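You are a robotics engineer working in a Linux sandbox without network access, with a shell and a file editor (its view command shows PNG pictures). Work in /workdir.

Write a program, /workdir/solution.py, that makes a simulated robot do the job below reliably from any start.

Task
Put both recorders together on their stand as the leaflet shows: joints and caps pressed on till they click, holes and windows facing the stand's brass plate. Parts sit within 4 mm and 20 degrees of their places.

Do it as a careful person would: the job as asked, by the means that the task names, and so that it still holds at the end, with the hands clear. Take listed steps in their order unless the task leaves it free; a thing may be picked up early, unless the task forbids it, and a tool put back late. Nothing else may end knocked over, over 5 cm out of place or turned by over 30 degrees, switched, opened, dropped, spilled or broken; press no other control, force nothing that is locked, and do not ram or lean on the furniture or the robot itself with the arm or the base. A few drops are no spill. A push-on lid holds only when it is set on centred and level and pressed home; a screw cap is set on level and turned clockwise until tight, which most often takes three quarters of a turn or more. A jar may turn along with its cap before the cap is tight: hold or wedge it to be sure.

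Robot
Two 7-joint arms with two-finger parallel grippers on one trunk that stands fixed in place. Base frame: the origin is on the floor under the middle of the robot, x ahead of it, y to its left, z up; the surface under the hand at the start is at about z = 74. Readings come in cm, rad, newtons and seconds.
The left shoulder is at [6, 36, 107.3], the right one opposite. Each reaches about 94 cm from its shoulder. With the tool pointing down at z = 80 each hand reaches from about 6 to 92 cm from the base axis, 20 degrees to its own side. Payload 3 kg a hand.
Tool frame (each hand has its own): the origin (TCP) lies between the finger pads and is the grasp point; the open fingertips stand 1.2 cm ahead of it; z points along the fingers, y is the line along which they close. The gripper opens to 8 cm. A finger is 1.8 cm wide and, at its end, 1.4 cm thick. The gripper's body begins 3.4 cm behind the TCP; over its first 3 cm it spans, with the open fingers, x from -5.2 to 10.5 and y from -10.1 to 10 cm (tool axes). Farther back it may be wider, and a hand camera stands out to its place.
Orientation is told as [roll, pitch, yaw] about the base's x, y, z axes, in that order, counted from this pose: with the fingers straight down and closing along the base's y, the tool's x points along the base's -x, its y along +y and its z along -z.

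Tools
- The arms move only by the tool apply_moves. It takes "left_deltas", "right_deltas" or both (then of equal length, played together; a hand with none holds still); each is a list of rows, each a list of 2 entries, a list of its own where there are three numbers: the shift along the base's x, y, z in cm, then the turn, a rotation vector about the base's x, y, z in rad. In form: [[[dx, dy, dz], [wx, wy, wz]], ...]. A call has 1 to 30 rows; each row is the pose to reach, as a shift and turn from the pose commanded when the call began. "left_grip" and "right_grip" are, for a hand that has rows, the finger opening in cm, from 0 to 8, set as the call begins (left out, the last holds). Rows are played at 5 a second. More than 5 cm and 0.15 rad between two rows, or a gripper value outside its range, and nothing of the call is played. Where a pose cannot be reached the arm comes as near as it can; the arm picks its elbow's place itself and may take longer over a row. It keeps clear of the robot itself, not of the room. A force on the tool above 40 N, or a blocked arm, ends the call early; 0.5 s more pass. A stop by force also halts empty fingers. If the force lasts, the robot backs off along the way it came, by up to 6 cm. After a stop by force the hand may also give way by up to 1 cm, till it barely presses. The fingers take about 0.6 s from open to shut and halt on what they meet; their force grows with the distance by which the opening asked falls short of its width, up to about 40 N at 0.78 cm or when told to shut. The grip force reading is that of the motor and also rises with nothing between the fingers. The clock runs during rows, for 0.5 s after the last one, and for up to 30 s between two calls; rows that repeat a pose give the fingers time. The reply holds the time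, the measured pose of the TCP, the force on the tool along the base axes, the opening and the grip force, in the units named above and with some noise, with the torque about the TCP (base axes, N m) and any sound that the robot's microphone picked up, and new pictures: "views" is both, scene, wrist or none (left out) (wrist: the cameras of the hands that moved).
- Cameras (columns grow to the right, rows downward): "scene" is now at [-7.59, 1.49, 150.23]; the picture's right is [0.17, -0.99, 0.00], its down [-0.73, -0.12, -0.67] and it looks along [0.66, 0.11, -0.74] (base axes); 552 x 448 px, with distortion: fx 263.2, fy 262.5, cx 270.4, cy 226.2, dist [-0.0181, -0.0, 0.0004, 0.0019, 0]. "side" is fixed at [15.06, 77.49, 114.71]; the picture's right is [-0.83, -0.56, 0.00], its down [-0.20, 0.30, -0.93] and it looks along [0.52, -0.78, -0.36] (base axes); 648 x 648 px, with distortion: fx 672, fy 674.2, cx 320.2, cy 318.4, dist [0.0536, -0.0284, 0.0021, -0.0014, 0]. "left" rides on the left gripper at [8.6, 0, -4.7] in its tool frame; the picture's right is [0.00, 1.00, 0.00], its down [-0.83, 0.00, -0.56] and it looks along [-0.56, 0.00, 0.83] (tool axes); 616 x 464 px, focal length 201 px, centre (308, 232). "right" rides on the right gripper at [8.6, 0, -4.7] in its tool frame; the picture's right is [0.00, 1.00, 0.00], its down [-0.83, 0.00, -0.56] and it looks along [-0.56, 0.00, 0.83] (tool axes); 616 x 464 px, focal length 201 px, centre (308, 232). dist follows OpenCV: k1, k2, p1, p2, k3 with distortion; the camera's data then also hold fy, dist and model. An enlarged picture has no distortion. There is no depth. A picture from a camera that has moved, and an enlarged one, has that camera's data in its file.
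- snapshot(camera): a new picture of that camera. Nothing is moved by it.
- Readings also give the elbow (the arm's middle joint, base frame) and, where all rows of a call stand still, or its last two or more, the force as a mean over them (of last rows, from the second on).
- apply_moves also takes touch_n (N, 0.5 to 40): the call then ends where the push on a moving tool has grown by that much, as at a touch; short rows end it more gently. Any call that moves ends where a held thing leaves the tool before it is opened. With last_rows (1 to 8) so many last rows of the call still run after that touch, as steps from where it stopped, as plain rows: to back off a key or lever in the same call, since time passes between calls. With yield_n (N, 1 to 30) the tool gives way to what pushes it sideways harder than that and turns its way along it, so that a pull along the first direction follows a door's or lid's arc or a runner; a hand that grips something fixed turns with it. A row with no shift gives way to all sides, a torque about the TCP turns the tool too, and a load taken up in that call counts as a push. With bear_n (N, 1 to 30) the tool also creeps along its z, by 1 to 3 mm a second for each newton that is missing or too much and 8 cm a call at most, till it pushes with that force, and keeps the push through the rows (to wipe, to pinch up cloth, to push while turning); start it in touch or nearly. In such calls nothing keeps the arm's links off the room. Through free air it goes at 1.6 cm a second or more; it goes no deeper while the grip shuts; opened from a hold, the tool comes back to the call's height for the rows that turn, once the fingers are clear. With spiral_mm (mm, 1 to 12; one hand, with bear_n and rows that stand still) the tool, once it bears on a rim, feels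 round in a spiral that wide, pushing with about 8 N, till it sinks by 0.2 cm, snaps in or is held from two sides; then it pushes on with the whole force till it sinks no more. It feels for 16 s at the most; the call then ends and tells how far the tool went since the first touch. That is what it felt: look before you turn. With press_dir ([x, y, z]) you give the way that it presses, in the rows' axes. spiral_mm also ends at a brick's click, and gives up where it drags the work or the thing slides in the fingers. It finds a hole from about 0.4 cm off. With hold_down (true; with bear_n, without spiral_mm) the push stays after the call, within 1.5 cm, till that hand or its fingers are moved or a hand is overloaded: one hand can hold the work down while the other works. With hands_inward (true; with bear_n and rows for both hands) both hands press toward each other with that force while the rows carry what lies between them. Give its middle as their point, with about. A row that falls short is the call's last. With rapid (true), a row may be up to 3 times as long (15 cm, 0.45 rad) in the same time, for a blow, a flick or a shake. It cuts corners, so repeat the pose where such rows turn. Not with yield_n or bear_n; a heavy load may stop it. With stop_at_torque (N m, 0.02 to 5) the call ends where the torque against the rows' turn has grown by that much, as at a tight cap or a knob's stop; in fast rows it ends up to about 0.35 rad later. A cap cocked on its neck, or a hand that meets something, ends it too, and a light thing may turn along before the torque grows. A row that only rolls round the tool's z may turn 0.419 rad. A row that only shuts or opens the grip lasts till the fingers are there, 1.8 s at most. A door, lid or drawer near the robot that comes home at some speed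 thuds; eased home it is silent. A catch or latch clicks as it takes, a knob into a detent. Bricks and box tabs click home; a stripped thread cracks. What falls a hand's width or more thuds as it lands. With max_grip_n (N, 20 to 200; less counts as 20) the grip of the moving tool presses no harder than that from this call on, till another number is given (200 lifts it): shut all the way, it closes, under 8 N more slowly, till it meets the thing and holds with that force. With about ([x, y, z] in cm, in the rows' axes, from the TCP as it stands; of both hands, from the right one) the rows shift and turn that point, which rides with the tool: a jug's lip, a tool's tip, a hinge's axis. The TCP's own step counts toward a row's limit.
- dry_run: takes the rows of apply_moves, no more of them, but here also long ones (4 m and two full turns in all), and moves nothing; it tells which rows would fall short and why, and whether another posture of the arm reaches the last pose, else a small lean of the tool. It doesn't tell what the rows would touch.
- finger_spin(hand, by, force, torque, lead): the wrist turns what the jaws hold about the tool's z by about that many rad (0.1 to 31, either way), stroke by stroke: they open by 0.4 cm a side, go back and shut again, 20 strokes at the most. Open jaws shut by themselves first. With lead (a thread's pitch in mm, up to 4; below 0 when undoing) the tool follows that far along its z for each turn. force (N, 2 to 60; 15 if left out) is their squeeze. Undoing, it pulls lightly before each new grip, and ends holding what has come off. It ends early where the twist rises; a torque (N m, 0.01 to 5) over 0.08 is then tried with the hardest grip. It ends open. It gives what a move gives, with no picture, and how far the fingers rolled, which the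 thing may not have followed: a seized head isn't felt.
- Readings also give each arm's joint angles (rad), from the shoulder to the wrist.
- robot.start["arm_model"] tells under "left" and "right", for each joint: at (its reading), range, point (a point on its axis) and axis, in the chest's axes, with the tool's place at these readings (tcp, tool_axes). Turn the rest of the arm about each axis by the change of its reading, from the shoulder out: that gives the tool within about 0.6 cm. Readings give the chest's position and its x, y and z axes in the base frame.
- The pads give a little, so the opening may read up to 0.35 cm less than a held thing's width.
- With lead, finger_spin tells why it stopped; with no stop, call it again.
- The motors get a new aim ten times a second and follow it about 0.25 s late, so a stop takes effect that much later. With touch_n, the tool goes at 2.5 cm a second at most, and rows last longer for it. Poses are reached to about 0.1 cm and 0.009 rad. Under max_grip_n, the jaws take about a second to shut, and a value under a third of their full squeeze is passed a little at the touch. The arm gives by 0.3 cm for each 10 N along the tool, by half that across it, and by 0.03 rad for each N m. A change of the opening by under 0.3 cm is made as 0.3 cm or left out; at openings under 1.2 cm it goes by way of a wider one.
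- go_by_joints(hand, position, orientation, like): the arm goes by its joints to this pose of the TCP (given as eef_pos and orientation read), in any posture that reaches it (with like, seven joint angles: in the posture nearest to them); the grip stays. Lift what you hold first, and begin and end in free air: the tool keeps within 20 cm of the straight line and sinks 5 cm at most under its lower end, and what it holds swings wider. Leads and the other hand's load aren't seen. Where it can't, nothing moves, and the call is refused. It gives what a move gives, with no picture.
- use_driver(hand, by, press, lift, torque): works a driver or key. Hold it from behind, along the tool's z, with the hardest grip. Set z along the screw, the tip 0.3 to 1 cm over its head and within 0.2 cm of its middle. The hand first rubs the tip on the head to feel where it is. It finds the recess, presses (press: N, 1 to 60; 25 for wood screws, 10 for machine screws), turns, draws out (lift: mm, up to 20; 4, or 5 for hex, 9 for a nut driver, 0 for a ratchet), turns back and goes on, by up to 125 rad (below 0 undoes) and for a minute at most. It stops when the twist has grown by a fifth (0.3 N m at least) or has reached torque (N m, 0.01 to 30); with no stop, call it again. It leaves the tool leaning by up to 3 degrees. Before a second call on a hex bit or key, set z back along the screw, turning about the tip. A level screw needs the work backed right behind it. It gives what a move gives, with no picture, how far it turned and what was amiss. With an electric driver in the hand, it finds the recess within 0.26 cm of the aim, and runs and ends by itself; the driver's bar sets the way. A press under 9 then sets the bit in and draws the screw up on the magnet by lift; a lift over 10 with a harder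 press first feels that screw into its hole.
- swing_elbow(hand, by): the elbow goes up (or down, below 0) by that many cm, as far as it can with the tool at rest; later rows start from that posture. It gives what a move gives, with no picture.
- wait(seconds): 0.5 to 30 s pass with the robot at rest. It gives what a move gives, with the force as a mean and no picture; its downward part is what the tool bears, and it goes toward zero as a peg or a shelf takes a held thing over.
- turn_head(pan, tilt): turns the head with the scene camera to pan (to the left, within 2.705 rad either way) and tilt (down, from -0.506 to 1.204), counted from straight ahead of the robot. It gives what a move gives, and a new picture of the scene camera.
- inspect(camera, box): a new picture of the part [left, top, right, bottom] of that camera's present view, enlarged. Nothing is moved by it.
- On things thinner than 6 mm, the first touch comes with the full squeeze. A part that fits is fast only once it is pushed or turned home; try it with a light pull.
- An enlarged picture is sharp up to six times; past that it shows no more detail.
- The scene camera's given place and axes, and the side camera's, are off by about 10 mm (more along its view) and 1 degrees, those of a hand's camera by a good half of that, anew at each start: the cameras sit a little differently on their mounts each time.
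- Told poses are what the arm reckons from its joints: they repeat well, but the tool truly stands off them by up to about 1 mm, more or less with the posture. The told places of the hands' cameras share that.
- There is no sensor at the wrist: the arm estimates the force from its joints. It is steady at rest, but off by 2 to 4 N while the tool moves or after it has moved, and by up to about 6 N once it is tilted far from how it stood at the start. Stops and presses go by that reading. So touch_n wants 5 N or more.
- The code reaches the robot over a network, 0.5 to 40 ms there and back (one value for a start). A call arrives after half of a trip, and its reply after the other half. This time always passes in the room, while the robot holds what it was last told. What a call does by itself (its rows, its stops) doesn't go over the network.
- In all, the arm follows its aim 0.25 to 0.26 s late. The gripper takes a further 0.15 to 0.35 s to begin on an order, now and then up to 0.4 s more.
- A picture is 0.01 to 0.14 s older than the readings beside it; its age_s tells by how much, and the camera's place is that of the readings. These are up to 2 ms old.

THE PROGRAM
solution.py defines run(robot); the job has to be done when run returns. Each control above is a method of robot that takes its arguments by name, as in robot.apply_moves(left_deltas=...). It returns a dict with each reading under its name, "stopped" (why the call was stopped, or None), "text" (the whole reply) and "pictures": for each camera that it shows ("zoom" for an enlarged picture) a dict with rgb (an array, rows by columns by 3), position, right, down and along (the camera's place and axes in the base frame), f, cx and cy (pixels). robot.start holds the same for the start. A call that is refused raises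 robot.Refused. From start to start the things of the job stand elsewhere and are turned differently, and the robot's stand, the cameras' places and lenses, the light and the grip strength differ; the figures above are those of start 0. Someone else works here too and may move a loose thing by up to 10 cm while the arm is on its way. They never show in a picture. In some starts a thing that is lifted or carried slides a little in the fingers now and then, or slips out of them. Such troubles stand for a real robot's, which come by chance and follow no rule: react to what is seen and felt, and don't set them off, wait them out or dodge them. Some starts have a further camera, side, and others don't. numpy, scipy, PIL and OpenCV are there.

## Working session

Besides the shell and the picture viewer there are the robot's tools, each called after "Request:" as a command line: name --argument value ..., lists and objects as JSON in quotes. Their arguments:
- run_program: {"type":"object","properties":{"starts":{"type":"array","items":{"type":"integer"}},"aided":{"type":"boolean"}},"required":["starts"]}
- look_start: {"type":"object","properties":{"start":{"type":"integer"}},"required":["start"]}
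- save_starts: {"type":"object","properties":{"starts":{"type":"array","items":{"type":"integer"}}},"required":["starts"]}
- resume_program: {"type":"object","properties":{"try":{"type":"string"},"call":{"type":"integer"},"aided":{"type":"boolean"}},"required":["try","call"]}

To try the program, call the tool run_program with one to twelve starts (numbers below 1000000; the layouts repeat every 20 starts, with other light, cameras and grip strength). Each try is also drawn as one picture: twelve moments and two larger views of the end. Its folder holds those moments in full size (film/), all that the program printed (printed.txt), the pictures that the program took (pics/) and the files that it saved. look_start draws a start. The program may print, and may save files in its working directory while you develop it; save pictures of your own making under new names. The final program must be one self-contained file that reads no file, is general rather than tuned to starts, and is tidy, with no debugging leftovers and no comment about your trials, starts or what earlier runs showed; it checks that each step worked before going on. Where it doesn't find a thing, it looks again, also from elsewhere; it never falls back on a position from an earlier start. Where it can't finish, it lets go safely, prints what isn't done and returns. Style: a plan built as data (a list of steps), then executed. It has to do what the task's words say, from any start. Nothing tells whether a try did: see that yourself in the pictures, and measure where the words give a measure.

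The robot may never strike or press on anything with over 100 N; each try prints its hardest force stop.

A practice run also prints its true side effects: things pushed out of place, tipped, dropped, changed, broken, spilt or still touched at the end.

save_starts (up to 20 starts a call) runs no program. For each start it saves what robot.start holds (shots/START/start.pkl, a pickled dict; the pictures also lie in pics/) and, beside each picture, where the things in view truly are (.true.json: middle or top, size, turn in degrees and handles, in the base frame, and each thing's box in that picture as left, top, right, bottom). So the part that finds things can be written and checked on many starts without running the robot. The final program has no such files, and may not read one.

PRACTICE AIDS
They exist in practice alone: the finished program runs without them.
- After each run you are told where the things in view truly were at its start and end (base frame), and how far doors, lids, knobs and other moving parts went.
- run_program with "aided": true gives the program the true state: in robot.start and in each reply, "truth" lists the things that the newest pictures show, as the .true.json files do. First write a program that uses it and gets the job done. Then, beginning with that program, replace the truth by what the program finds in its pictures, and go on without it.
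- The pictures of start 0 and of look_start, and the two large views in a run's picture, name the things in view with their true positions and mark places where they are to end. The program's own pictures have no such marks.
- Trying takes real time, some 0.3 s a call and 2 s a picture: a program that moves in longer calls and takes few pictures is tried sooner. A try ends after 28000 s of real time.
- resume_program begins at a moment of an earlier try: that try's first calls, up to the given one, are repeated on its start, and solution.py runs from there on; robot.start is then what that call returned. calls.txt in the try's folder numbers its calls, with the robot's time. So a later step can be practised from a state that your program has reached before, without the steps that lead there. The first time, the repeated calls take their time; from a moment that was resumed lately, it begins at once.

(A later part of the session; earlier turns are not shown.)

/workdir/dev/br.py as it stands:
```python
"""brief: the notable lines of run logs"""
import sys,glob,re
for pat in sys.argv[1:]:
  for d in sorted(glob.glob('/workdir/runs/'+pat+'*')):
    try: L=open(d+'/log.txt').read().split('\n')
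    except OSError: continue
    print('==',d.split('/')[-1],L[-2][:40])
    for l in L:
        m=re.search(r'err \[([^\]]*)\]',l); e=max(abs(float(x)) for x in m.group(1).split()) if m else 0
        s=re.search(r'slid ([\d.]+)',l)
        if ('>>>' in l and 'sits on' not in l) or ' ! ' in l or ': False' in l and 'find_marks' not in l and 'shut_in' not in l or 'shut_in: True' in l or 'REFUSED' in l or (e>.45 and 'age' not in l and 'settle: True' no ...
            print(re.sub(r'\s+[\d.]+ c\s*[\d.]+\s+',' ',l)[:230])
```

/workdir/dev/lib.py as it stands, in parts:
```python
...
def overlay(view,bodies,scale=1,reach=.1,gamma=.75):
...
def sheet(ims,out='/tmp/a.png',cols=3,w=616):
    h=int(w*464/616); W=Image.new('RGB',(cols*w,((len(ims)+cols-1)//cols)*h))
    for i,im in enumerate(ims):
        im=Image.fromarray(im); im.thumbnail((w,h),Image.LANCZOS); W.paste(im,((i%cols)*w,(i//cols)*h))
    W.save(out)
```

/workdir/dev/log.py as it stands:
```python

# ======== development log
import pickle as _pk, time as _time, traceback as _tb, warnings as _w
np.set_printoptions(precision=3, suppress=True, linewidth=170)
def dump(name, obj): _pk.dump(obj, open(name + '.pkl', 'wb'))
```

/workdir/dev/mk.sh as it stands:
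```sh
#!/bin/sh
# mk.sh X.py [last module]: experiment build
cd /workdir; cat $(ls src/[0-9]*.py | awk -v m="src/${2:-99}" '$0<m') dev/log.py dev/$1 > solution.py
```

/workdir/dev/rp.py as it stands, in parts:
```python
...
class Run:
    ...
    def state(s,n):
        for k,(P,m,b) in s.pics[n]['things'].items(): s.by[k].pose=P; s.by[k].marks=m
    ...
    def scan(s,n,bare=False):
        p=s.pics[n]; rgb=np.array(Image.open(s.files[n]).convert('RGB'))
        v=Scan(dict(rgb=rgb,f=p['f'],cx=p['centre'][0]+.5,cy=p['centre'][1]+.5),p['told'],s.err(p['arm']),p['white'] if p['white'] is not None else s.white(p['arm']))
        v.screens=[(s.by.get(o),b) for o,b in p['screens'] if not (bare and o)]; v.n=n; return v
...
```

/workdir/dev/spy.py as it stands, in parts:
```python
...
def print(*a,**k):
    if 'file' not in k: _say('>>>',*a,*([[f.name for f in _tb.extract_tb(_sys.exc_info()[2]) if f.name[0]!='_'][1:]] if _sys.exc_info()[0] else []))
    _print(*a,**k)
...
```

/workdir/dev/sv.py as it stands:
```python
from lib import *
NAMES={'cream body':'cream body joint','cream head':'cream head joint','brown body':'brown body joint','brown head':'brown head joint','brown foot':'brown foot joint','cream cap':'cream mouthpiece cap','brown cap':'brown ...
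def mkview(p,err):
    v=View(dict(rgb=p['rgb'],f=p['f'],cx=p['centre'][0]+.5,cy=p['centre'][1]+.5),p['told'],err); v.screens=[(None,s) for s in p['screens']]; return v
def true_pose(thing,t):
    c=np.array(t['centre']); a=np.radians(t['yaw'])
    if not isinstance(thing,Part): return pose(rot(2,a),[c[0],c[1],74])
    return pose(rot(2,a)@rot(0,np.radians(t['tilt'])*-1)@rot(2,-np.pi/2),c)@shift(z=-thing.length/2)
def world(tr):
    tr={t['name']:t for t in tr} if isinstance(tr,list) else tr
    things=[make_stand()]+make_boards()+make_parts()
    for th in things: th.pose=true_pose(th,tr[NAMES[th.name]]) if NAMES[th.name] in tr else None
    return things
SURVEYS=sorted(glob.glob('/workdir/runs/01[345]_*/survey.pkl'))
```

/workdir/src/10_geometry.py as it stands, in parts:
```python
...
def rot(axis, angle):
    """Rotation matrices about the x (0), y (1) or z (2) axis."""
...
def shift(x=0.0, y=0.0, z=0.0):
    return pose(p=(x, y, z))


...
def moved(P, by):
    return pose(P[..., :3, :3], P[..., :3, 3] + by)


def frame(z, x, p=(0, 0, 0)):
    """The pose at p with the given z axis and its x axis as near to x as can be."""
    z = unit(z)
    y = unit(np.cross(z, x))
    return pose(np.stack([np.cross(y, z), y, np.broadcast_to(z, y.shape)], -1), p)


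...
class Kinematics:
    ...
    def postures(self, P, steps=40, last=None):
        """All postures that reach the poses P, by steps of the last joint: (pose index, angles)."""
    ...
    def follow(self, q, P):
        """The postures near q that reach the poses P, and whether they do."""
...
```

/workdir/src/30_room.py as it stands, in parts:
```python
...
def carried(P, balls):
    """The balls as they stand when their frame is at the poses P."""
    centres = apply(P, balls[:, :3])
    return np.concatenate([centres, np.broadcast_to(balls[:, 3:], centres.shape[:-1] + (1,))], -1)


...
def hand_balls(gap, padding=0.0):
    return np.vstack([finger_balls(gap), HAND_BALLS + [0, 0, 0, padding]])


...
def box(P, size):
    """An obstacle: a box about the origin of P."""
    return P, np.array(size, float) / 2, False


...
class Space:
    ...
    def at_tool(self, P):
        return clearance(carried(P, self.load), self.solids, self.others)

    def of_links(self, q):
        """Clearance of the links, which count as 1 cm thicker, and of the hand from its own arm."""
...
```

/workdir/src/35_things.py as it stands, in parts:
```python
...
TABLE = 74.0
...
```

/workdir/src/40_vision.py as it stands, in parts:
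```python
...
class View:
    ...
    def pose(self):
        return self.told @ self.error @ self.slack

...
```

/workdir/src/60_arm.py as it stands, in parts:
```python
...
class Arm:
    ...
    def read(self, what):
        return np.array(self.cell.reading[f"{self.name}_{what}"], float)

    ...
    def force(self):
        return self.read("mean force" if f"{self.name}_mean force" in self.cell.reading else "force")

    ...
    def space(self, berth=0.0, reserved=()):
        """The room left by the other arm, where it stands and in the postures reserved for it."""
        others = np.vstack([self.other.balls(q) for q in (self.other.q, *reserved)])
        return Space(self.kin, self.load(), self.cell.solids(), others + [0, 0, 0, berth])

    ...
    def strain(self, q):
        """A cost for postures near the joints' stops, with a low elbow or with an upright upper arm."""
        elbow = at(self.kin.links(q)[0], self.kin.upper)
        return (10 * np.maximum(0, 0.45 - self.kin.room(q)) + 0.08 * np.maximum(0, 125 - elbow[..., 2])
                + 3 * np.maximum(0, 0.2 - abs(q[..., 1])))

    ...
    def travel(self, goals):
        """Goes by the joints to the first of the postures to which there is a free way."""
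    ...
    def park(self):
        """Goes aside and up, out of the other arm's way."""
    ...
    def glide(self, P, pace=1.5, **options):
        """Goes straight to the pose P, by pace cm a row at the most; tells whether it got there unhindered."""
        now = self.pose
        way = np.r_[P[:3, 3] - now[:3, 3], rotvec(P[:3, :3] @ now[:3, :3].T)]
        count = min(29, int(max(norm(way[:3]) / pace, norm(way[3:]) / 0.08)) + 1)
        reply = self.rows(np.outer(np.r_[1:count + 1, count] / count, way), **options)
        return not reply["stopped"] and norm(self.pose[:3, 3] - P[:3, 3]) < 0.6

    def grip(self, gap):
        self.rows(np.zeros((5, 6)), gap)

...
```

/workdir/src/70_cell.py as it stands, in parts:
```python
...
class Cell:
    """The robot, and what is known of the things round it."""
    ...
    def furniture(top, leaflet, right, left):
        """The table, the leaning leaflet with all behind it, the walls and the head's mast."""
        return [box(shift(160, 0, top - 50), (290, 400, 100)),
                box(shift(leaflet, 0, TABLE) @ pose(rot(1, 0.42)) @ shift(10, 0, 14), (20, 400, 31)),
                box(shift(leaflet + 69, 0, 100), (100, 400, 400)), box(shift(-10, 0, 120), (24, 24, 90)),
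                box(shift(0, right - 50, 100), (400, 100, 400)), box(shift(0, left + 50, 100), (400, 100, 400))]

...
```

Request:
run_program --starts '[110,123,108,109,112,114]' --aided true

```text
start 110: the program ran to its end; ended at 712 s after 488 calls; force stops 0; side effects: none; picture: runs/022_start110/film.png
truly, at the start (base frame, cm): recorder stand middle [69.6, -5.0, 76.9], turned -128.0 degrees; cream body joint middle [74.4, -37.3, 76.4], turned -92.0 degrees; brown foot joint middle [72.9, 9.5, 75.4], turned 161.0 degrees; cream head joint middle [78.8, -26.5, 76.4], turned -92.0 degrees; cream mouthpiece cap middle [85.2, -21.3, 75.4], turned -154.0 degrees; brown body joint middle [75.7, 26.4, 76.6], turned -98.0 degrees; brown head joint middle [79.0, 16.8, 76.7], turned -98.0 degrees; brown mouthpiece cap middle [83.8, -31.6, 76.0], turned 44.0 degrees; descant parts board middle [75.3, 21.8, 75.3], turned -98.0 degrees; sopranino parts board middle [74.7, -31.4, 75.2], turned -92.0 degrees
truly, at the end (base frame, cm): recorder stand middle [62.1, -4.2, 76.9], turned -128.0 degrees; cream body joint middle [59.6, -8.7, 85.0], turned -129.0 degrees; brown foot joint middle [65.8, -0.8, 79.5], turned -134.0 degrees; cream head joint middle [59.6, -8.7, 96.6], turned -129.0 degrees; cream mouthpiece cap middle [59.6, -8.6, 100.2], turned 156.0 degrees; brown body joint middle [65.8, -0.8, 90.1], turned -129.0 degrees; brown head joint middle [65.8, -0.8, 103.3], turned -130.0 degrees; brown mouthpiece cap middle [65.8, -0.8, 108.0], turned -160.0 degrees; closet door middle [42.7, -76.6, 105.6], slid to 88.0 (shut 0.0, open 88.0)
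truly, parts that move: closet door slides from 0 (shut) to 880 (open) mm: 880 at the start, 880 to 880 on the way, 880 at the end
cream body: the cream body and its place could not be measured
The cream body sits on the thin peg.
The cream head sits on the cream body.
The cream cap sits on the cream head.
The brown foot sits on the thick peg.
The brown body sits on the brown foot.
The brown head sits on the brown body.
The brown cap sits on the brown head.

start 123: the program ran to its end; ended at 1003 s after 656 calls; force stops 0; side effects: none; picture: runs/022_start123/film.png
truly, at the start (base frame, cm): recorder stand middle [59.4, 8.4, 76.9], turned 0.0 degrees; cream body joint middle [61.1, -28.1, 76.4], turned -78.0 degrees; brown foot joint middle [66.2, 16.9, 75.4], turned -15.0 degrees; cream head joint middle [62.8, -16.5, 76.4], turned -78.0 degrees; cream mouthpiece cap middle [70.0, -20.8, 75.7], turned 159.0 degrees; brown body joint middle [59.8, 36.4, 76.6], turned -102.0 degrees; brown head joint middle [62.5, 26.6, 76.7], turned -102.0 degrees; brown mouthpiece cap middle [52.8, -16.6, 76.0], turned -120.0 degrees; descant parts board middle [59.2, 31.9, 75.3], turned -102.0 degrees; sopranino parts board middle [59.9, -22.2, 75.2], turned -78.0 degrees; recorder leaflet middle [87.0, 2.3, 87.3], turned -87.0 degrees; blue paint bottle middle [93.0, 33.1, 81.8], turned -68.0 degrees
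truly, at the end (base frame, cm): recorder stand middle [59.4, 8.4, 76.9], turned 0.0 degrees; cream body joint middle [64.4, 9.3, 85.0], turned 1.0 degrees; brown foot joint middle [54.4, 9.3, 79.5], turned 2.0 degrees; cream head joint middle [64.4, 9.3, 96.6], turned 0.0 degrees; cream mouthpiece cap middle [64.4, 9.3, 100.2], turned 179.0 degrees; brown body joint middle [54.4, 9.3, 90.1], turned 0.0 degrees; brown head joint middle [54.4, 9.2, 103.2], turned 0.0 degrees; brown mouthpiece cap middle [54.4, 9.2, 108.0], turned -150.0 degrees; closet door middle [27.7, -66.6, 105.6], slid to 88.0 (shut 0.0, open 88.0); descant parts board middle [59.1, 32.1, 75.3], turned -101.0 degrees
truly, parts that move: closet door slides from 0 (shut) to 880 (open) mm: 880 at the start, 880 to 880 on the way, 880 at the end
The cream body sits on the thin peg.
The cream head sits on the cream body.
The cream cap sits on the cream head.
The brown foot sits on the thick peg.
The brown body sits on the brown foot.
brown head: the brown head is not between the fingers as it should be
brown head: the brown head is not between the fingers as it should be
brown head: the brown head is not between the fingers as it should be
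brown head: the brown head is not between the fingers as it should be
brown head: the brown head is not between the fingers as it should be
brown head: the brown head is not between the fingers as it should be
brown head: the brown head is not between the fingers as it should be
The brown head sits on the brown body.
The brown cap sits on the brown head.

start 108: the program ran to its end; ended at 570 s after 395 calls; force stops 0; side effects: none; picture: runs/022_start108/film.png
truly, at the start (base frame, cm): recorder stand middle [66.9, 7.9, 76.9], turned -81.0 degrees; cream body joint middle [68.8, -25.6, 76.4], turned -86.0 degrees; brown foot joint middle [61.6, 21.9, 77.5], turned -17.0 degrees; cream head joint middle [72.1, -14.4, 76.4], turned -86.0 degrees; cream mouthpiece cap middle [65.1, -9.8, 75.5], turned 4.0 degrees; brown body joint middle [68.6, 34.1, 76.6], turned -90.0 degrees; brown head joint middle [73.2, 25.1, 76.7], turned -90.0 degrees; brown mouthpiece cap middle [57.6, -12.1, 76.0], turned 81.0 degrees; sopranino parts board middle [68.5, -19.7, 75.2], turned -86.0 degrees; descant parts board middle [68.9, 29.6, 75.3], turned -90.0 degrees
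truly, at the end (base frame, cm): recorder stand middle [66.9, 7.9, 76.9], turned -81.0 degrees; cream body joint middle [68.5, 3.1, 85.0], turned -81.0 degrees; brown foot joint middle [66.9, 13.0, 79.5], turned -80.0 degrees; cream head joint middle [68.5, 3.1, 96.6], turned -80.0 degrees; cream mouthpiece cap middle [68.5, 3.1, 100.2], turned -179.0 degrees; brown body joint middle [66.9, 13.0, 90.1], turned -79.0 degrees; brown head joint middle [66.9, 13.0, 103.3], turned -80.0 degrees; brown mouthpiece cap middle [66.8, 13.0, 108.0], turned -4.0 degrees; closet door middle [37.7, -66.6, 105.6], slid to 88.0 (shut 0.0, open 88.0)
truly, parts that move: closet door slides from 0 (shut) to 880 (open) mm: 880 at the start, 880 to 880 on the way, 880 at the end
The cream body sits on the thin peg.
The cream head sits on the cream body.
The cream cap sits on the cream head.
The brown foot sits on the thick peg.
The brown body sits on the brown foot.
The brown head sits on the brown body.
The brown cap sits on the brown head.

start 109: the program ran to its end; ended at 617 s after 437 calls; force stops 0; side effects: none; picture: runs/022_start109/film.png
truly, at the start (base frame, cm): recorder stand middle [59.5, -1.8, 76.9], turned -19.0 degrees; cream body joint middle [65.2, -30.8, 76.4], turned -97.0 degrees; brown foot joint middle [60.5, 18.3, 77.5], turned -113.0 degrees; cream head joint middle [70.5, -20.3, 76.4], turned -97.0 degrees; cream mouthpiece cap middle [53.4, -14.7, 75.1], turned 6.0 degrees; brown body joint middle [68.7, 30.2, 76.6], turned -87.0 degrees; brown head joint middle [73.9, 21.5, 76.7], turned -87.0 degrees; brown mouthpiece cap middle [73.1, -9.2, 75.4], turned -111.0 degrees; sopranino parts board middle [66.0, -24.8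, 75.2], turned -97.0 degrees; descant parts board middle [69.3, 25.7, 75.3], turned -87.0 degrees; recorder leaflet middle [93.9, -7.5, 87.3], turned -89.0 degrees
truly, at the end (base frame, cm): recorder stand middle [59.5, -1.8, 76.9], turned -19.0 degrees; cream body joint middle [64.5, -2.6, 85.0], turned -19.0 degrees; brown foot joint middle [55.0, 0.5, 79.5], turned -18.0 degrees; cream head joint middle [64.5, -2.6, 96.6], turned -18.0 degrees; cream mouthpiece cap middle [64.5, -2.6, 100.2], turned 82.0 degrees; brown body joint middle [55.0, 0.6, 90.1], turned -18.0 degrees; brown head joint middle [55.1, 0.6, 103.2], turned -20.0 degrees; brown mouthpiece cap middle [55.1, 0.6, 107.9], turned -34.0 degrees; closet door middle [32.7, -71.6, 105.6], slid to 88.0 (shut 0.0, open 88.0)
truly, parts that move: closet door slides from 0 (shut) to 880 (open) mm: 880 at the start, 880 to 880 on the way, 880 at the end
The cream body sits on the thin peg.
The cream head sits on the cream body.
The cream cap sits on the cream head.
The brown foot sits on the thick peg.
The brown body sits on the brown foot.
The brown head sits on the brown body.
The brown cap sits on the brown head.

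start 112: the program ran to its end; ended at 754 s after 528 calls; force stops 1, the hardest at 43 N; side effects: none; picture: runs/022_start112/film.png
truly, at the start (base frame, cm): recorder stand middle [66.8, -11.9, 76.9], turned 19.0 degrees; cream body joint middle [74.3, -40.4, 76.4], turned -87.0 degrees; brown foot joint middle [67.2, 7.4, 77.5], turned -89.0 degrees; cream head joint middle [77.7, -29.2, 76.4], turned -87.0 degrees; cream mouthpiece cap middle [60.7, -28.0, 75.1], turned 8.0 degrees; brown body joint middle [76.4, 20.1, 76.6], turned -90.0 degrees; brown head joint middle [81.1, 11.1, 76.7], turned -90.0 degrees; brown mouthpiece cap middle [85.7, -29.9, 75.8], turned -70.0 degrees; descant parts board middle [76.7, 15.5, 75.3], turned -90.0 degrees; sopranino parts board middle [74.1, -34.5, 75.2], turned -87.0 degrees
truly, at the end (base frame, cm): recorder stand middle [66.8, -11.9, 76.9], turned 19.0 degrees; cream body joint middle [71.2, -9.6, 85.0], turned 19.0 degrees; brown foot joint middle [61.8, -12.8, 79.5], turned 18.0 degrees; cream head joint middle [71.2, -9.6, 96.6], turned 18.0 degrees; cream mouthpiece cap middle [71.2, -9.6, 100.2], turned -167.0 degrees; brown body joint middle [61.8, -12.7, 90.1], turned 18.0 degrees; brown head joint middle [61.8, -12.7, 103.4], turned 19.0 degrees; brown mouthpiece cap middle [85.7, -29.8, 75.8], turned -70.0 degrees; closet door middle [42.7, -81.6, 105.6], slid to 88.0 (shut 0.0, open 88.0)
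truly, parts that move: closet door slides from 0 (shut) to 880 (open) mm: 880 at the start, 880 to 880 on the way, 880 at the end
The cream body sits on the thin peg.
The cream head sits on the cream body.
The cream cap sits on the cream head.
The brown foot sits on the thick peg.
The brown body sits on the brown foot.
brown head: the brown head could not be reached
The brown head sits on the brown body.
brown cap: the brown cap is not where it was
brown cap: the brown cap is not where it was
brown cap: the brown cap is not where it was
brown cap: the brown cap is not where it was
brown cap: the brown cap is not where it was
brown cap: the brown cap is not where it was
brown cap: the brown cap is not where it was
brown cap: the brown cap is not where it was
brown cap: the brown cap is not where it was
brown cap: the brown cap is not where it was
brown cap: the brown cap is not where it was
Stopped: the brown cap could not be put on the brown head. Not put on: brown cap.

start 114: the program ran to its end; ended at 574 s after 409 calls; force stops 0; side effects: none; picture: runs/022_start114/film.png
truly, at the start (base frame, cm): recorder stand middle [58.5, 4.7, 76.9], turned -157.0 degrees; cream body joint middle [63.4, -21.8, 76.4], turned -88.0 degrees; brown foot joint middle [65.7, 16.6, 75.4], turned 155.0 degrees; cream head joint middle [66.9, -10.6, 76.4], turned -88.0 degrees; cream mouthpiece cap middle [62.7, -17.2, 75.7], turned -39.0 degrees; brown body joint middle [63.6, 36.1, 76.6], turned -101.0 degrees; brown head joint middle [66.5, 26.4, 76.7], turned -101.0 degrees; brown mouthpiece cap middle [51.3, -19.3, 75.8], turned -84.0 degrees; sopranino parts board middle [63.2, -15.8, 75.2], turned -88.0 degrees; descant parts board middle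 [63.1, 31.6, 75.3], turned -101.0 degrees; recorder leaflet middle [91.9, -5.9, 87.3], turned -96.0 degrees
truly, at the end (base frame, cm): recorder stand middle [58.5, 4.7, 76.9], turned -157.0 degrees; cream body joint middle [54.2, 2.0, 85.0], turned -157.0 degrees; brown foot joint middle [63.5, 5.9, 79.5], turned -161.0 degrees; cream head joint middle [54.2, 2.0, 96.6], turned -157.0 degrees; cream mouthpiece cap middle [54.2, 2.0, 100.2], turned 173.0 degrees; brown body joint middle [63.5, 5.9, 90.1], turned -157.0 degrees; brown head joint middle [63.4, 5.9, 103.3], turned -157.0 degrees; brown mouthpiece cap middle [63.4, 5.9, 108.0], turned -78.0 degrees; closet door middle [32.7, -66.6, 105.6], slid to 88.0 (shut 0.0, open 88.0); descant parts board middle [63.1, 31.6, 75.3], turned -101.0 degrees
truly, parts that move: closet door slides from 0 (shut) to 880 (open) mm: 880 at the start, 880 to 880 on the way, 880 at the end
The cream body sits on the thin peg.
The cream head sits on the cream body.
The cream cap sits on the cream head.
The brown foot sits on the thick peg.
The brown body sits on the brown foot.
The brown head sits on the brown body.
The brown cap sits on the brown head.
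```

```bash
cd /workdir; python dev/br.py 022 | uniq
```

```text
== 022_start108  395  570.1 c 43.2  end rss 240
== 022_start109  437  616.5 c 46.3  end rss 257
== 022_start110  488  712.1 c 55.9  end rss 281
  29 shut_in: True cream cap
  40 set_down 
  54 ! MOVED recorder stand [69.6, -5.0, 76.9] at 53 -> [63.4, -4.6, 76.9] 0
  55 ! MOVED recorder stand [63.4, -4.6, 76.9] at 54 -> [62.2, -4.5, 76.9] 0
  94 recognised: False stand 1/79 14/222 0/0 err [ 7.47 -0.6 ] yaw 1.1
  94 measure: False [88, 91, 94]
  95 recognised: False stand 1/77 11/218 0/0 err [ 7.38 -0.67] yaw 1.7
  95 measure: False [88, 91, 94]
  97 recognised: False stand 5/105 11/311 0/0 err [ 7.24 -0.61] yaw 0.0
  97 measure: False [88, 91, 94, 97]
  98 recognised: False stand 4/103 9/309 0/0 err [ 7.14 -0.58] yaw 1.4
  98 measure: False [88, 91, 94, 97]
  98 recognised: False stand 4/103 9/309 0/0 err [ 7.38 -0.7 ] yaw 1.5
  98 survey stand
 112 settle: False stand [102, 104, 110, 112] 10/142 95/547 0/0 col -0.75 err [ 7.24 -0.69] yaw 4.5
 112 settle: False sopranino board [102, 104, 110, 112] 0/0 89/136 0/0 col 0.29 err [-0.31 -0.02] yaw -0.3
 112 settle: False sopranino board [102, 104, 110, 112] 0/0 55/134 0/0 col 0.25 err [ 2.39 -0.24] yaw -0.3
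 112 settle: False cream cap [102, 104, 110, 112] 19/40 44/71 0/0 col 0.94 err [-0.05 -0.06 -0.06] tilt 89/90
 112 settle: False cream cap [102, 104, 110, 112] 18/36 22/42 0/0 col 0.76 err [ 0.36 -0.16 -0.1 ] tilt 51/90
 112 settle: False cream cap [102, 104, 110, 112] 20/40 48/71 0/0 col 0.88 err [ 0.51 -0.62 -0.75] tilt 75/90
 122 settle: False sopranino board [115, 117, 120, 122] 0/0 15/73 0/0 col -0.73 err [0.06 0.17] yaw -0.5
 122 settle: False sopranino board [115, 117, 120, 122] 0/0 3/83 0/0 col -0.52 err [-5.01  6.2 ] yaw 3.7
 122 settle: False cream head [115, 117, 120, 122] 0/17 1/28 0/0 col -0.01 err [ 0.04  0.01 -0.03] tilt 91/90
 122 settle: False cream head [115, 117, 120, 122] 17/38 0/11 0/0 col 0.32 err [  5.82 -16.19  -0.25] tilt 55/90
 122 settle: False cream head [115, 117, 120, 122] 20/22 21/43 0/0 col 0.41 err [-12.38  92.09  -0.71] tilt 57/90
 122 settle: False brown cap [115, 117, 120, 122] 0/4 0/7 0/0 col -0.28 err [ 0.12 -0.09 -0.35] tilt 91/90
 122 settle: False brown cap [115, 117, 120, 122] 23/24 22/81 0/0 col 0.45 err [-23.52   6.01   0.87] tilt 132/90
 122 settle: False brown cap [115, 117, 120, 122] 31/48 14/37 0/0 col 0.01 err [-21.33  92.88   1.36] tilt 73/90
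 122 settle: False cream cap [115, 117, 120, 122] 6/20 13/47 0/0 col -0.86 err [ 0.04 -0.16  0.17] tilt 95/90
 122 settle: False cream cap [115, 117, 120, 122] 8/18 3/14 0/0 col 0.88 err [28.02 -4.7  -0.07] tilt 9/90
 122 settle: False cream cap [115, 117, 120, 122] 10/17 1/12 0/0 col 0.88 err [28.82 -5.21 -0.58] tilt 13/90
 135 >>> cream body: the cream body and its place could not be measured ['deliver', 'mount', 'measure_joint']
 138 recognised: True cream body 65/69 39/64 10/24 err [-0.02  0.07 -0.68] tilt 1/1 yaw 2
 294 press brown foot err [0.05 0.05 0.03] tilt 0/0 yaw 1 off 0.05 | 2.94:-2(0.07)S 0.24:6 0.23:13 0.24:9
 430 press brown head err [-0.01  0.08  0.12] tilt 0/0 yaw -0 off 0.05 | 1.16:2(0.04)S 1.09:5 1.00:8 0.78:8 0.62:8 0.57:11 0.48:13 0.43:16 0.35:18 0.31:21 -0.04:17! -0.06:2
== 022_start112  526  753.9 c 62.1  end rss 278
 259 REFUSED go_by_joints it found no way there; nothing moved right
 260 REFUSED go_by_joints it found no way there; nothing moved right
 349 ! apply_moves stopped in row 3 (left hand): the force on the tool passed its limit at 43 N (the readings are from after the 
 350 >>> brown head: the brown head could not be reached ['deliver', 'hand_over', 'take']
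 397 recognised: False brown cap 4/24 21/22 0/0 err [ 0.07 -0.05  0.04] tilt 77/77
 398 >>> brown cap: the brown cap is not where it was ['attend_to', 'fetch', 'take']
 409 recognised: False brown cap 4/24 24/24 0/0 err [ 0.03 -0.07  0.02] tilt 76/77
 410 >>> brown cap: the brown cap is not where it was ['attend_to', 'fetch', 'take']
 420 recognised: False brown cap 4/24 23/24 0/0 err [ 0.05 -0.04  0.  ] tilt 77/77
 421 >>> brown cap: the brown cap is not where it was ['attend_to', 'fetch', 'take']
 433 recognised: False brown cap 4/24 24/24 0/0 err [ 0.04 -0.07  0.01] tilt 76/77
 434 >>> brown cap: the brown cap is not where it was ['attend_to', 'fetch', 'take']
 446 recognised: False brown cap 4/24 24/24 0/0 err [ 0.05 -0.08  0.01] tilt 76/77
 447 >>> brown cap: the brown cap is not where it was ['attend_to', 'fetch', 'take']
 461 recognised: False brown cap 4/24 24/24 0/0 err [ 0.03 -0.08  0.01] tilt 76/77
 462 >>> brown cap: the brown cap is not where it was ['attend_to', 'fetch', 'take']
 472 recognised: False brown cap 4/24 23/24 0/0 err [ 0.03 -0.04  0.02] tilt 76/77
 473 >>> brown cap: the brown cap is not where it was ['attend_to', 'fetch', 'take']
 484 recognised: False brown cap 4/24 21/22 0/0 err [ 0.03 -0.06  0.02] tilt 77/77
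 485 >>> brown cap: the brown cap is not where it was ['attend_to', 'fetch', 'take']
 498 recognised: False brown cap 4/24 24/24 0/0 err [ 0.02 -0.06  0.01] tilt 76/77
 499 >>> brown cap: the brown cap is not where it was ['attend_to', 'fetch', 'take']
 511 recognised: False brown cap 4/24 23/24 0/0 err [ 0.02 -0.08  0.02] tilt 76/77
 512 >>> brown cap: the brown cap is not where it was ['attend_to', 'fetch', 'take']
 523 recognised: False brown cap 4/24 23/24 0/0 err [ 0.07 -0.07  0.03] tilt 77/77
 524 >>> brown cap: the brown cap is not where it was ['attend_to', 'fetch', 'take']
 524 >>> Stopped: the brown cap could not be put on the brown head. Not put on: brown cap. ['carry_out']
== 022_start114  409  573.7 c 42.1  end rss 252
== 022_start123  656 1003.2 c 72.6  end rss 272
  42 shut_in: True brown foot
  52 set_down 
 280 press brown foot err [-0.02 -0.03  0.06] tilt 0/0 yaw 27 off 0.03 | 0.32:2(0.04)S 0.29:7 0.26:10 0.31:0
 383 >>> brown head: the brown head is not between the fingers as it should be ['attend_to', 'fetch', 'take']
 405 >>> brown head: the brown head is not between the fingers as it should be ['attend_to', 'fetch', 'take']
 429 >>> brown head: the brown head is not between the fingers as it should be ['attend_to', 'fetch', 'take']
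 453 >>> brown head: the brown head is not between the fingers as it should be ['attend_to', 'fetch', 'take']
 478 >>> brown head: the brown head is not between the fingers as it should be ['attend_to', 'fetch', 'take']
 501 >>> brown head: the brown head is not between the fingers as it should be ['attend_to', 'fetch', 'take']
 526 >>> brown head: the brown head is not between the fingers as it should be ['attend_to', 'fetch', 'take']
```

```bash
cd /workdir; cat > dev/lg.sh <<'E'
#!/bin/sh
awk -v a=$2 -v b=$3 '$1+0>=a && $1+0<=b' /workdir/runs/$1*/log.txt | sed -E 's/^ *([0-9]+) +[0-9.]+ c *[0-9.]+ +/\1 /' | cut -c1-${4:-170}
E
sh dev/lg.sh 022_start110 29 94; sed -n 45,58p runs/022_start110/calls.txt; echo; sh dev/lg.sh 022_start112 336 362 300; echo;  sh dev/lg.sh 022_start123 370 406; sh dev/lg.sh 022_start123 536 560
```

```text
29 settle: True cream cap [24, 29] 38/38 64/68 0/0 col 1.02 err [0.   0.03 0.04] tilt 111/109
29 shut_in: True cream cap
32 take ('right', 'z0.4 t15 a2 s0.4')
34 recognised: True cream cap 20/20 44/44 0/0 err [-0.09  0.09  0.02] tilt 109/109
36 recognised: True cream cap 18/18 47/47 0/0 err [-0.07  0.09  0.04] tilt 109/109
38 take: gap 2.13 want 2.11
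40 recognised: True cream cap 1/1 40/40 0/0 err [-0.11  0.08  0.05] tilt 109/109
40 check_hold: slid 0.07 z0.4 t15 a1 s0.4
40 set_down 
45 examine cream cap
49 settle: True cream cap [47, 49] 36/36 65/67 0/0 col 1.02 err [-0.02  0.01  0.  ] tilt 90/90
49 shut_in: False cream cap
49 examine brown foot
54 ! MOVED recorder stand [69.6, -5.0, 76.9] at 53 -> [63.4, -4.6, 76.9] 0
55 ! MOVED recorder stand [63.4, -4.6, 76.9] at 54 -> [62.2, -4.5, 76.9] 0
56 settle: True brown foot [53, 56] 82/94 126/130 0/0 col 0.94 err [-0.02  0.07  0.14] tilt 92/92
56 find_marks: True [53, 56] 75/94 124/131 15/16 err [-0.03  0.04  0.05] tilt 93/92
56 shut_in: False brown foot
56 examine brown cap
66 settle: True brown cap [62, 66] 44/50 66/67 0/0 col 0.90 err [-0.03  0.05  0.05] tilt 90/90
66 shut_in: False brown cap
66 carry_out CREAM BODY
66 examine cream body
72 settle: True cream body [69, 72] 227/229 115/123 0/0 col 0.89 err [-0.06  0.02 -0.02] tilt 90/90
72 find_marks: True [69, 72] 229/231 120/127 112/112 err [-0.07 -0.01  0.02] tilt 90/90
72 misfit: aside 27.37 height -0.15 lean 1.575 turn 1.01
74 take ('right', 'z9.5 t-0 a3 s0.0')
76 recognised: True cream body 116/116 54/62 56/56 err [-0.07 -0.03  0.1 ] tilt 90/90
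78 recognised: True cream body 102/106 59/64 48/48 err [-0.06 -0.02  0.09] tilt 90/90
80 take: gap 1.59 want 1.62
82 recognised: True cream body 72/73 60/62 24/24 err [-0.11 -0.03  0.07] tilt 90/90
82 check_hold: slid 0.08 z9.5 t0 a3 s0.1
82 mount ('right', '')
86 recognised: True cream body 71/71 58/60 24/24 err [-0.16  0.03 -0.03] tilt 0/0 yaw 1
86 check_hold: slid 0.12 z9.5 t-0 a8 s0.2
94 recognised: True cream body 233/249 151/157 32/33 err [-0.1  -0.04 -0.17] tilt 0/0 yaw 0
94 recognised: False stand 1/79 14/222 0/0 err [ 7.47 -0.6 ] yaw 1.1
94 measure: False [88, 91, 94]
45 76.3 s apply_moves
46 78.9 s go_by_joints
47 79.0 s inspect
48 81.5 s go_by_joints
49 81.5 s inspect
50 85.2 s go_by_joints
51 87.5 s go_by_joints
52 90.5 s go_by_joints
53 90.5 s inspect
54 92.7 s go_by_joints
55 94.6 s go_by_joints
56 94.6 s inspect
57 97.9 s go_by_joints
58 100.0 s go_by_joints

341 recognised: True brown head 0/0 16/16 0/0 err [-0.08 -0.01 -0.02] tilt 51/52
341 check_hold: slid 0.12 z8.6 t30 a-118 s0.0
344 take ('left', 'z3.7 t-0 a-134 s0.0')
346 recognised: True brown head 42/60 62/64 0/0 err [-0.12  0.13 -0.02] tilt 52/52
348 recognised: True brown head 39/59 63/65 0/0 err [-0.12  0.12  0.01] tilt 50/50
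349 ! apply_moves stopped in row 3 (left hand): the force on the tool passed its limit at 43 N (the readings are from after the 
350 >>> brown head: the brown head could not be reached ['deliver', 'hand_over', 'take']
350 mount ('right', '')
357 recognised: True brown head 0/0 14/17 0/0 err [-0.08  0.06 -0.22] tilt 0/0 yaw -0
357 check_hold: slid 0.13 z8.9 t29 a-118 s0.1

375 take ('right', 'z3.7 t-30 a3 s0.0')
377 recognised: True brown head 76/76 35/35 18/18 err [-0.03  0.04  0.1 ] tilt 90/90
379 recognised: True brown head 76/76 33/33 18/18 err [-0.03  0.04  0.1 ] tilt 90/90
383 >>> brown head: the brown head is not between the fingers as it should be ['attend_to', 'fetch', 'take']
383 examine brown head
392 settle: True brown head [389, 392] 124/134 101/105 0/0 col 0.83 err [-0.04  0.02  0.14] tilt 90/90
392 find_marks: True [389, 392] 130/139 100/104 35/36 err [-0.04  0.04  0.08] tilt 90/90
392 misfit: aside 18.88 height -20.77 lean 1.571 turn 2.94
397 take ('right', 'z3.7 t-30 a4 s0.0')
399 recognised: True brown head 76/76 35/35 18/18 err [-0.04  0.05  0.1 ] tilt 90/90
401 recognised: True brown head 75/76 32/32 18/18 err [-0.04  0.03  0.1 ] tilt 90/90
405 >>> brown head: the brown head is not between the fingers as it should be ['attend_to', 'fetch', 'take']
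405 examine brown head
536 settle: True brown head [532, 536] 117/134 103/107 0/0 col 0.80 err [ 0.   -0.04  0.12] tilt 90/90
536 find_marks: True [532, 536] 116/133 103/107 36/36 err [ 0.01 -0.05  0.03] tilt 90/90
536 misfit: aside 19.07 height -20.83 lean 1.569 turn 2.95
540 take ('left', 'z5.2 t-0 a11 s0.0')
542 recognised: True brown head 65/66 55/68 18/18 err [-0.08  0.    0.12] tilt 90/90
544 recognised: True brown head 58/62 65/71 17/18 err [-0.09  0.02  0.12] tilt 90/90
546 take: gap 2.38 want 2.30
548 recognised: True brown head 41/43 58/64 7/8 err [-0.09  0.01  0.14] tilt 90/90
548 check_hold: slid 0.07 z5.2 t0 a10 s0.0
548 hand_over 
554 recognised: True brown head 40/43 62/64 7/8 err [-0.13  0.07  0.04] tilt 123/122
554 check_hold: slid 0.02 z5.1 t0 a11 s0.0
557 take ('right', 'z8.9 t45 a-111 s0.3')
559 recognised: True brown head 19/20 20/21 0/0 err [-0.04 -0.01  0.09] tilt 123/122
```

```bash
cd /workdir/dev; python - <<'E'
from rp import *
R=Run('022_start112'); ims=[]
for n in (341,346,348,397):
    R.state(n); ims.append(overlay(R.scan(n),[t for t in R.parts if t.pose is not None]))
R=Run('022_start123')
for n in (379,392):
    R.state(n); ims.append(overlay(R.scan(n),[t for t in R.things if t.pose is not None]))
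sheet(ims,cols=3,w=560)
E
```

```text
(no output)
```

View /tmp/a.png

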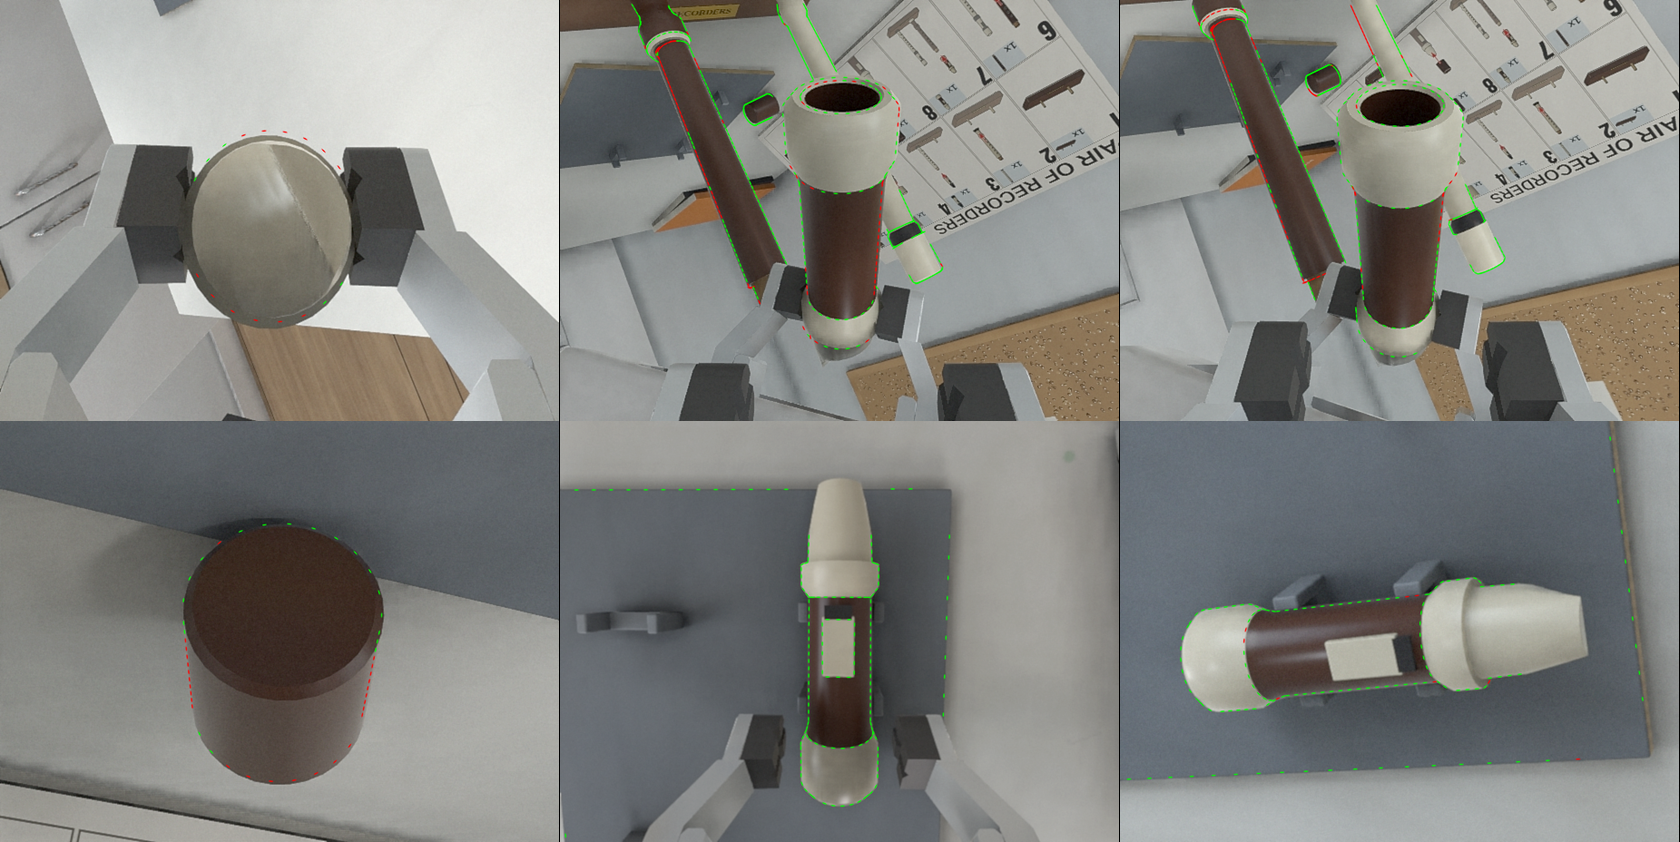

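```bash
cd /workdir/dev; python - <<'E'
from rp import *
R=Run('022_start112'); G=R.pics[341]['tool']; T=R.pics[348]['tool']
for adv in (0,.7,1.1,2.5):
    P=T@shift(z=adv); a=carried(P,hand_balls(3.9)); b=carried(G,hand_balls(2.8))
    D=cdist(a[:,:3],b[:,:3])-a[:,3:]-b[:,3]; i,j=np.unravel_index(D.argmin(),D.shape)
    print(adv,D.min().round(2),hand_balls(3.9)[i],hand_balls(2.8)[j])
print(inv(G)@T@shift(z=1)); print(inv(T@shift(z=1))@G)
E
ls ../runs/022_start112/film; sed -n 344,351p ../runs/022_start112/calls.txt
```

```text
0 1.36 [-1.2    5.929 -5.6    2.1  ] [-1.2 -8.3 -5.6  2.1]
0.7 1.16 [-1.2    5.929 -5.6    2.1  ] [-1.2 -8.3 -5.6  2.1]
1.1 1.09 [-1.2    5.929 -5.6    2.1  ] [-1.2 -8.3 -5.6  2.1]
2.5 1.05 [-1.2    3.557 -5.6    2.1  ] [-1.2   -5.929 -5.6    2.1  ]
[[-0.85   0.156  0.503 -5.283]
 [ 0.001 -0.955  0.297 -0.635]
 [ 0.527  0.253  0.811 -0.059]
 [ 0.     0.     0.     1.   ]]
[[-0.85   0.001  0.527 -4.459]
 [ 0.156 -0.955  0.253  0.234]
 [ 0.503  0.297  0.811  2.896]
 [ 0.     0.     0.     1.   ]]
00_0s.png
01_45s.png
02_69s.png
03_106s.png
04_133s.png
05_188s.png
06_235s.png
07_326s.png
08_403s.png
09_556s.png
10_652s.png
11_754s.png
344 502.6 s go_by_joints
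345 503.6 s apply_moves
346 503.6 s inspect
347 504.9 s apply_moves
348 505.0 s inspect
349 506.0 s apply_moves
350 507.1 s apply_moves
351 509.2 s go_by_joints
```

View /workdir/start0/pics/000_side.png

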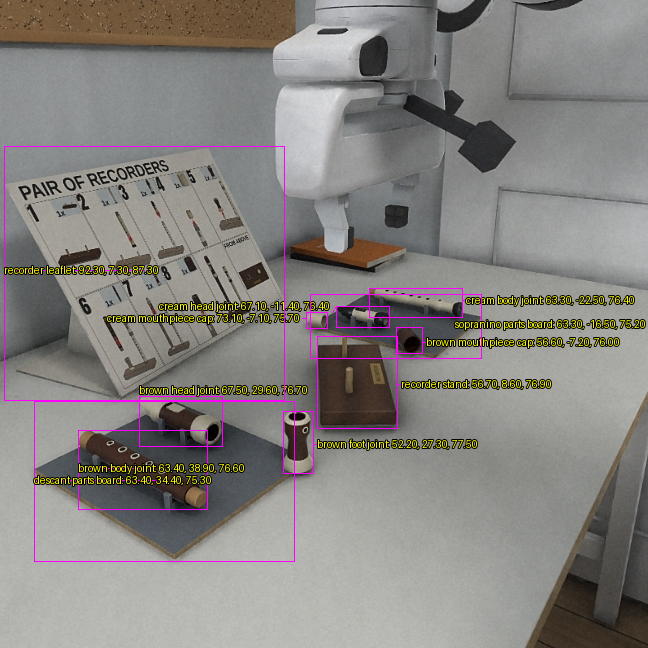

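```bash
cd /workdir/dev; cat > hull.py <<'E'
def run(robot):
    cell=Cell(robot)
    for a in cell.arms: a.park()
    arm=cell.arms[1]; arm.grip(2.0)
    cell.room=cell.furniture(TABLE,75,-54,75)+[box(shift(66,10,74),(26,76,12))]
    rng=np.random.default_rng(0)
    for az,el in ((180,14),(180,22),(180,30),(140,22),(220,22),(140,38),(220,38),(90,35),(90,55),(270,35),(270,55),(50,40),(0,45),(0,55),(310,40)):
        n=rot(2,np.radians(az))@rot(1,-np.radians(el))@X
        B=hand_balls(2.0); sup=(B[:,:3]@n+B[:,3]).max()
        R=inv(frame(n,Z+.1*Y))
        N=600; P=pose(rot(2,rng.uniform(0,7,N)),np.c_[rng.uniform(46,56,N),rng.uniform(-42,-34,N),np.full(N,TABLE+sup+3.5)])@pose(np.diag([1.,-1,-1]))@R
        P=P[arm.space().at_tool(P)>3.2]
        i,q=arm.kin.postures(P,10); sp=arm.space(); lo,ok=arm.kin.follow(q,moved(P[i],-4*Z)); s=sp.of_links(lo)
        cost=arm.strain(q)-s+100*~ok+100*(s<.5)+.3*norm(q-arm.q,axis=1)
        if not len(q) or cost.min()>50: print(az,el,'none'); continue
        try: arm.travel(q[np.argsort(cost)[:3]])
        except Trouble as e: print(az,el,e); continue
        P=arm.pose; ok=arm.glide(moved(P,-4.5*Z),pace=.16,touch_n=7); r=cell.reading
        print(az,el,'model %.2f found %.2f'%(sup,arm.pose[2,3]-TABLE),ok,np.round(arm.force,0),'at',np.round(inv(arm.pose)[:3,:3]@np.cross(arm.force,arm.read('moment'))*100/max(1,arm.force@arm.force),1),np.round(arm.pose[:2,3]))
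        arm.glide(P)
E
sh mk.sh hull.py
```

```text
(no output)
```

Request:
run_program --starts '[0]' --aided true

```text
start 0: the program ran to its end; ended at 150 s after 58 calls; force stops 0; side effects: none; picture: runs/023_start0/film.png
truly, at the start (base frame, cm): recorder stand middle [56.7, 8.6, 76.9], turned -55.0 degrees; cream body joint middle [63.3, -22.5, 76.4], turned -89.0 degrees; brown foot joint middle [52.2, 27.3, 77.5], turned -106.0 degrees; cream head joint middle [67.1, -11.4, 76.4], turned -89.0 degrees; cream mouthpiece cap middle [73.1, -7.1, 75.7], turned 98.0 degrees; brown body joint middle [63.4, 38.9, 76.6], turned -94.0 degrees; brown head joint middle [67.5, 29.6, 76.7], turned -93.0 degrees; brown mouthpiece cap middle [56.6, -7.2, 76.0], turned 46.0 degrees; sopranino parts board middle [63.3, -16.5, 75.2], turned -89.0 degrees; descant parts board middle [63.4, 34.4, 75.3], turned -94.0 degrees; recorder leaflet middle [92.3, 7.3, 87.3], turned -83.0 degrees
truly, at the end (base frame, cm): recorder stand middle [56.7, 8.6, 76.9], turned -55.0 degrees; cream body joint middle [63.3, -22.5, 76.4], turned -89.0 degrees; brown foot joint middle [52.2, 27.3, 77.5], turned -106.0 degrees; cream head joint middle [67.1, -11.4, 76.4], turned -89.0 degrees; cream mouthpiece cap middle [73.1, -7.1, 75.7], turned 98.0 degrees; brown body joint middle [63.4, 38.9, 76.6], turned -94.0 degrees; brown head joint middle [67.5, 29.6, 76.7], turned -93.0 degrees; brown mouthpiece cap middle [56.6, -7.2, 76.0], turned 46.0 degrees; sopranino parts board middle [63.3, -16.5, 75.2], turned -89.0 degrees; orange jotter middle [91.5, -46.5, 75.8], turned -95.0 degrees; black jotter middle [91.5, -46.5, 74.6], turned -87.0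 degrees; closet door middle [32.7, -61.6, 105.6], slid to 88.0 (shut 0.0, open 88.0); descant parts board middle [63.4, 34.4, 75.3], turned -94.0 degrees
truly, parts that move: closet door slides from 0 (shut) to 880 (open) mm: 880 at the start, 880 to 880 on the way, 880 at the end
180 14 none
180 22 model 1.20 found 3.16 False [3. 2. 1.] at [ -4.   -1.5 -10.1] [ 46. -42.]
180 30 model 1.27 found 2.23 False [1. 1. 2.] at [ -5.5   2.2 -14.5] [ 46. -40.]
140 22 model 5.80 found 5.32 False [2. 2. 2.] at [ -2.6   1.1 -11.2] [ 51. -39.]
220 22 model 5.80 found 5.34 False [-3.  3.  0.] at [  5.2   8.7 -15.2] [ 48. -42.]
140 38 model 3.58 found 3.39 False [-2.  1. -1.] at [ 14.8  15.3 -11. ] [ 50. -41.]
220 38 model 3.58 found 3.42 False [-3.  0. -0.] at [-4.  13.4  0.4] [ 53. -34.]
90 35 model 5.82 found 5.82 False [-2.  2.  1.] at [ -3.4  -6.4 -18. ] [ 51. -40.]
90 55 model 2.50 found 2.47 False [-2.  2.  1.] at [ -2.7   0.1 -18.4] [ 52. -42.]
270 35 model 5.82 found 5.74 False [-3.  0.  1.] at [-9.   9.4 -4. ] [ 48. -35.]
270 55 model 2.50 found 2.49 False [-3.  0.  0.] at [-1.   2.8 -5.1] [ 55. -37.]
50 40 model 3.96 found 3.73 False [-0. -1.  2.] at [-23.2   6.5  -1.6] [ 55. -35.]
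0 45 model 5.25 found 4.27 True [ 0. -1.  2.] at [ 2.4 16.2 -8.6] [ 55. -35.]
0 55 model 3.44 found 2.44 True [ 0. -1.  3.] at [ 1.1 13.8 -6. ] [ 52. -35.]
310 40 model 3.96 found 3.81 False [-1. -0.  4.] at [ 6.9  4.7 -0.7] [ 54. -35.]
```

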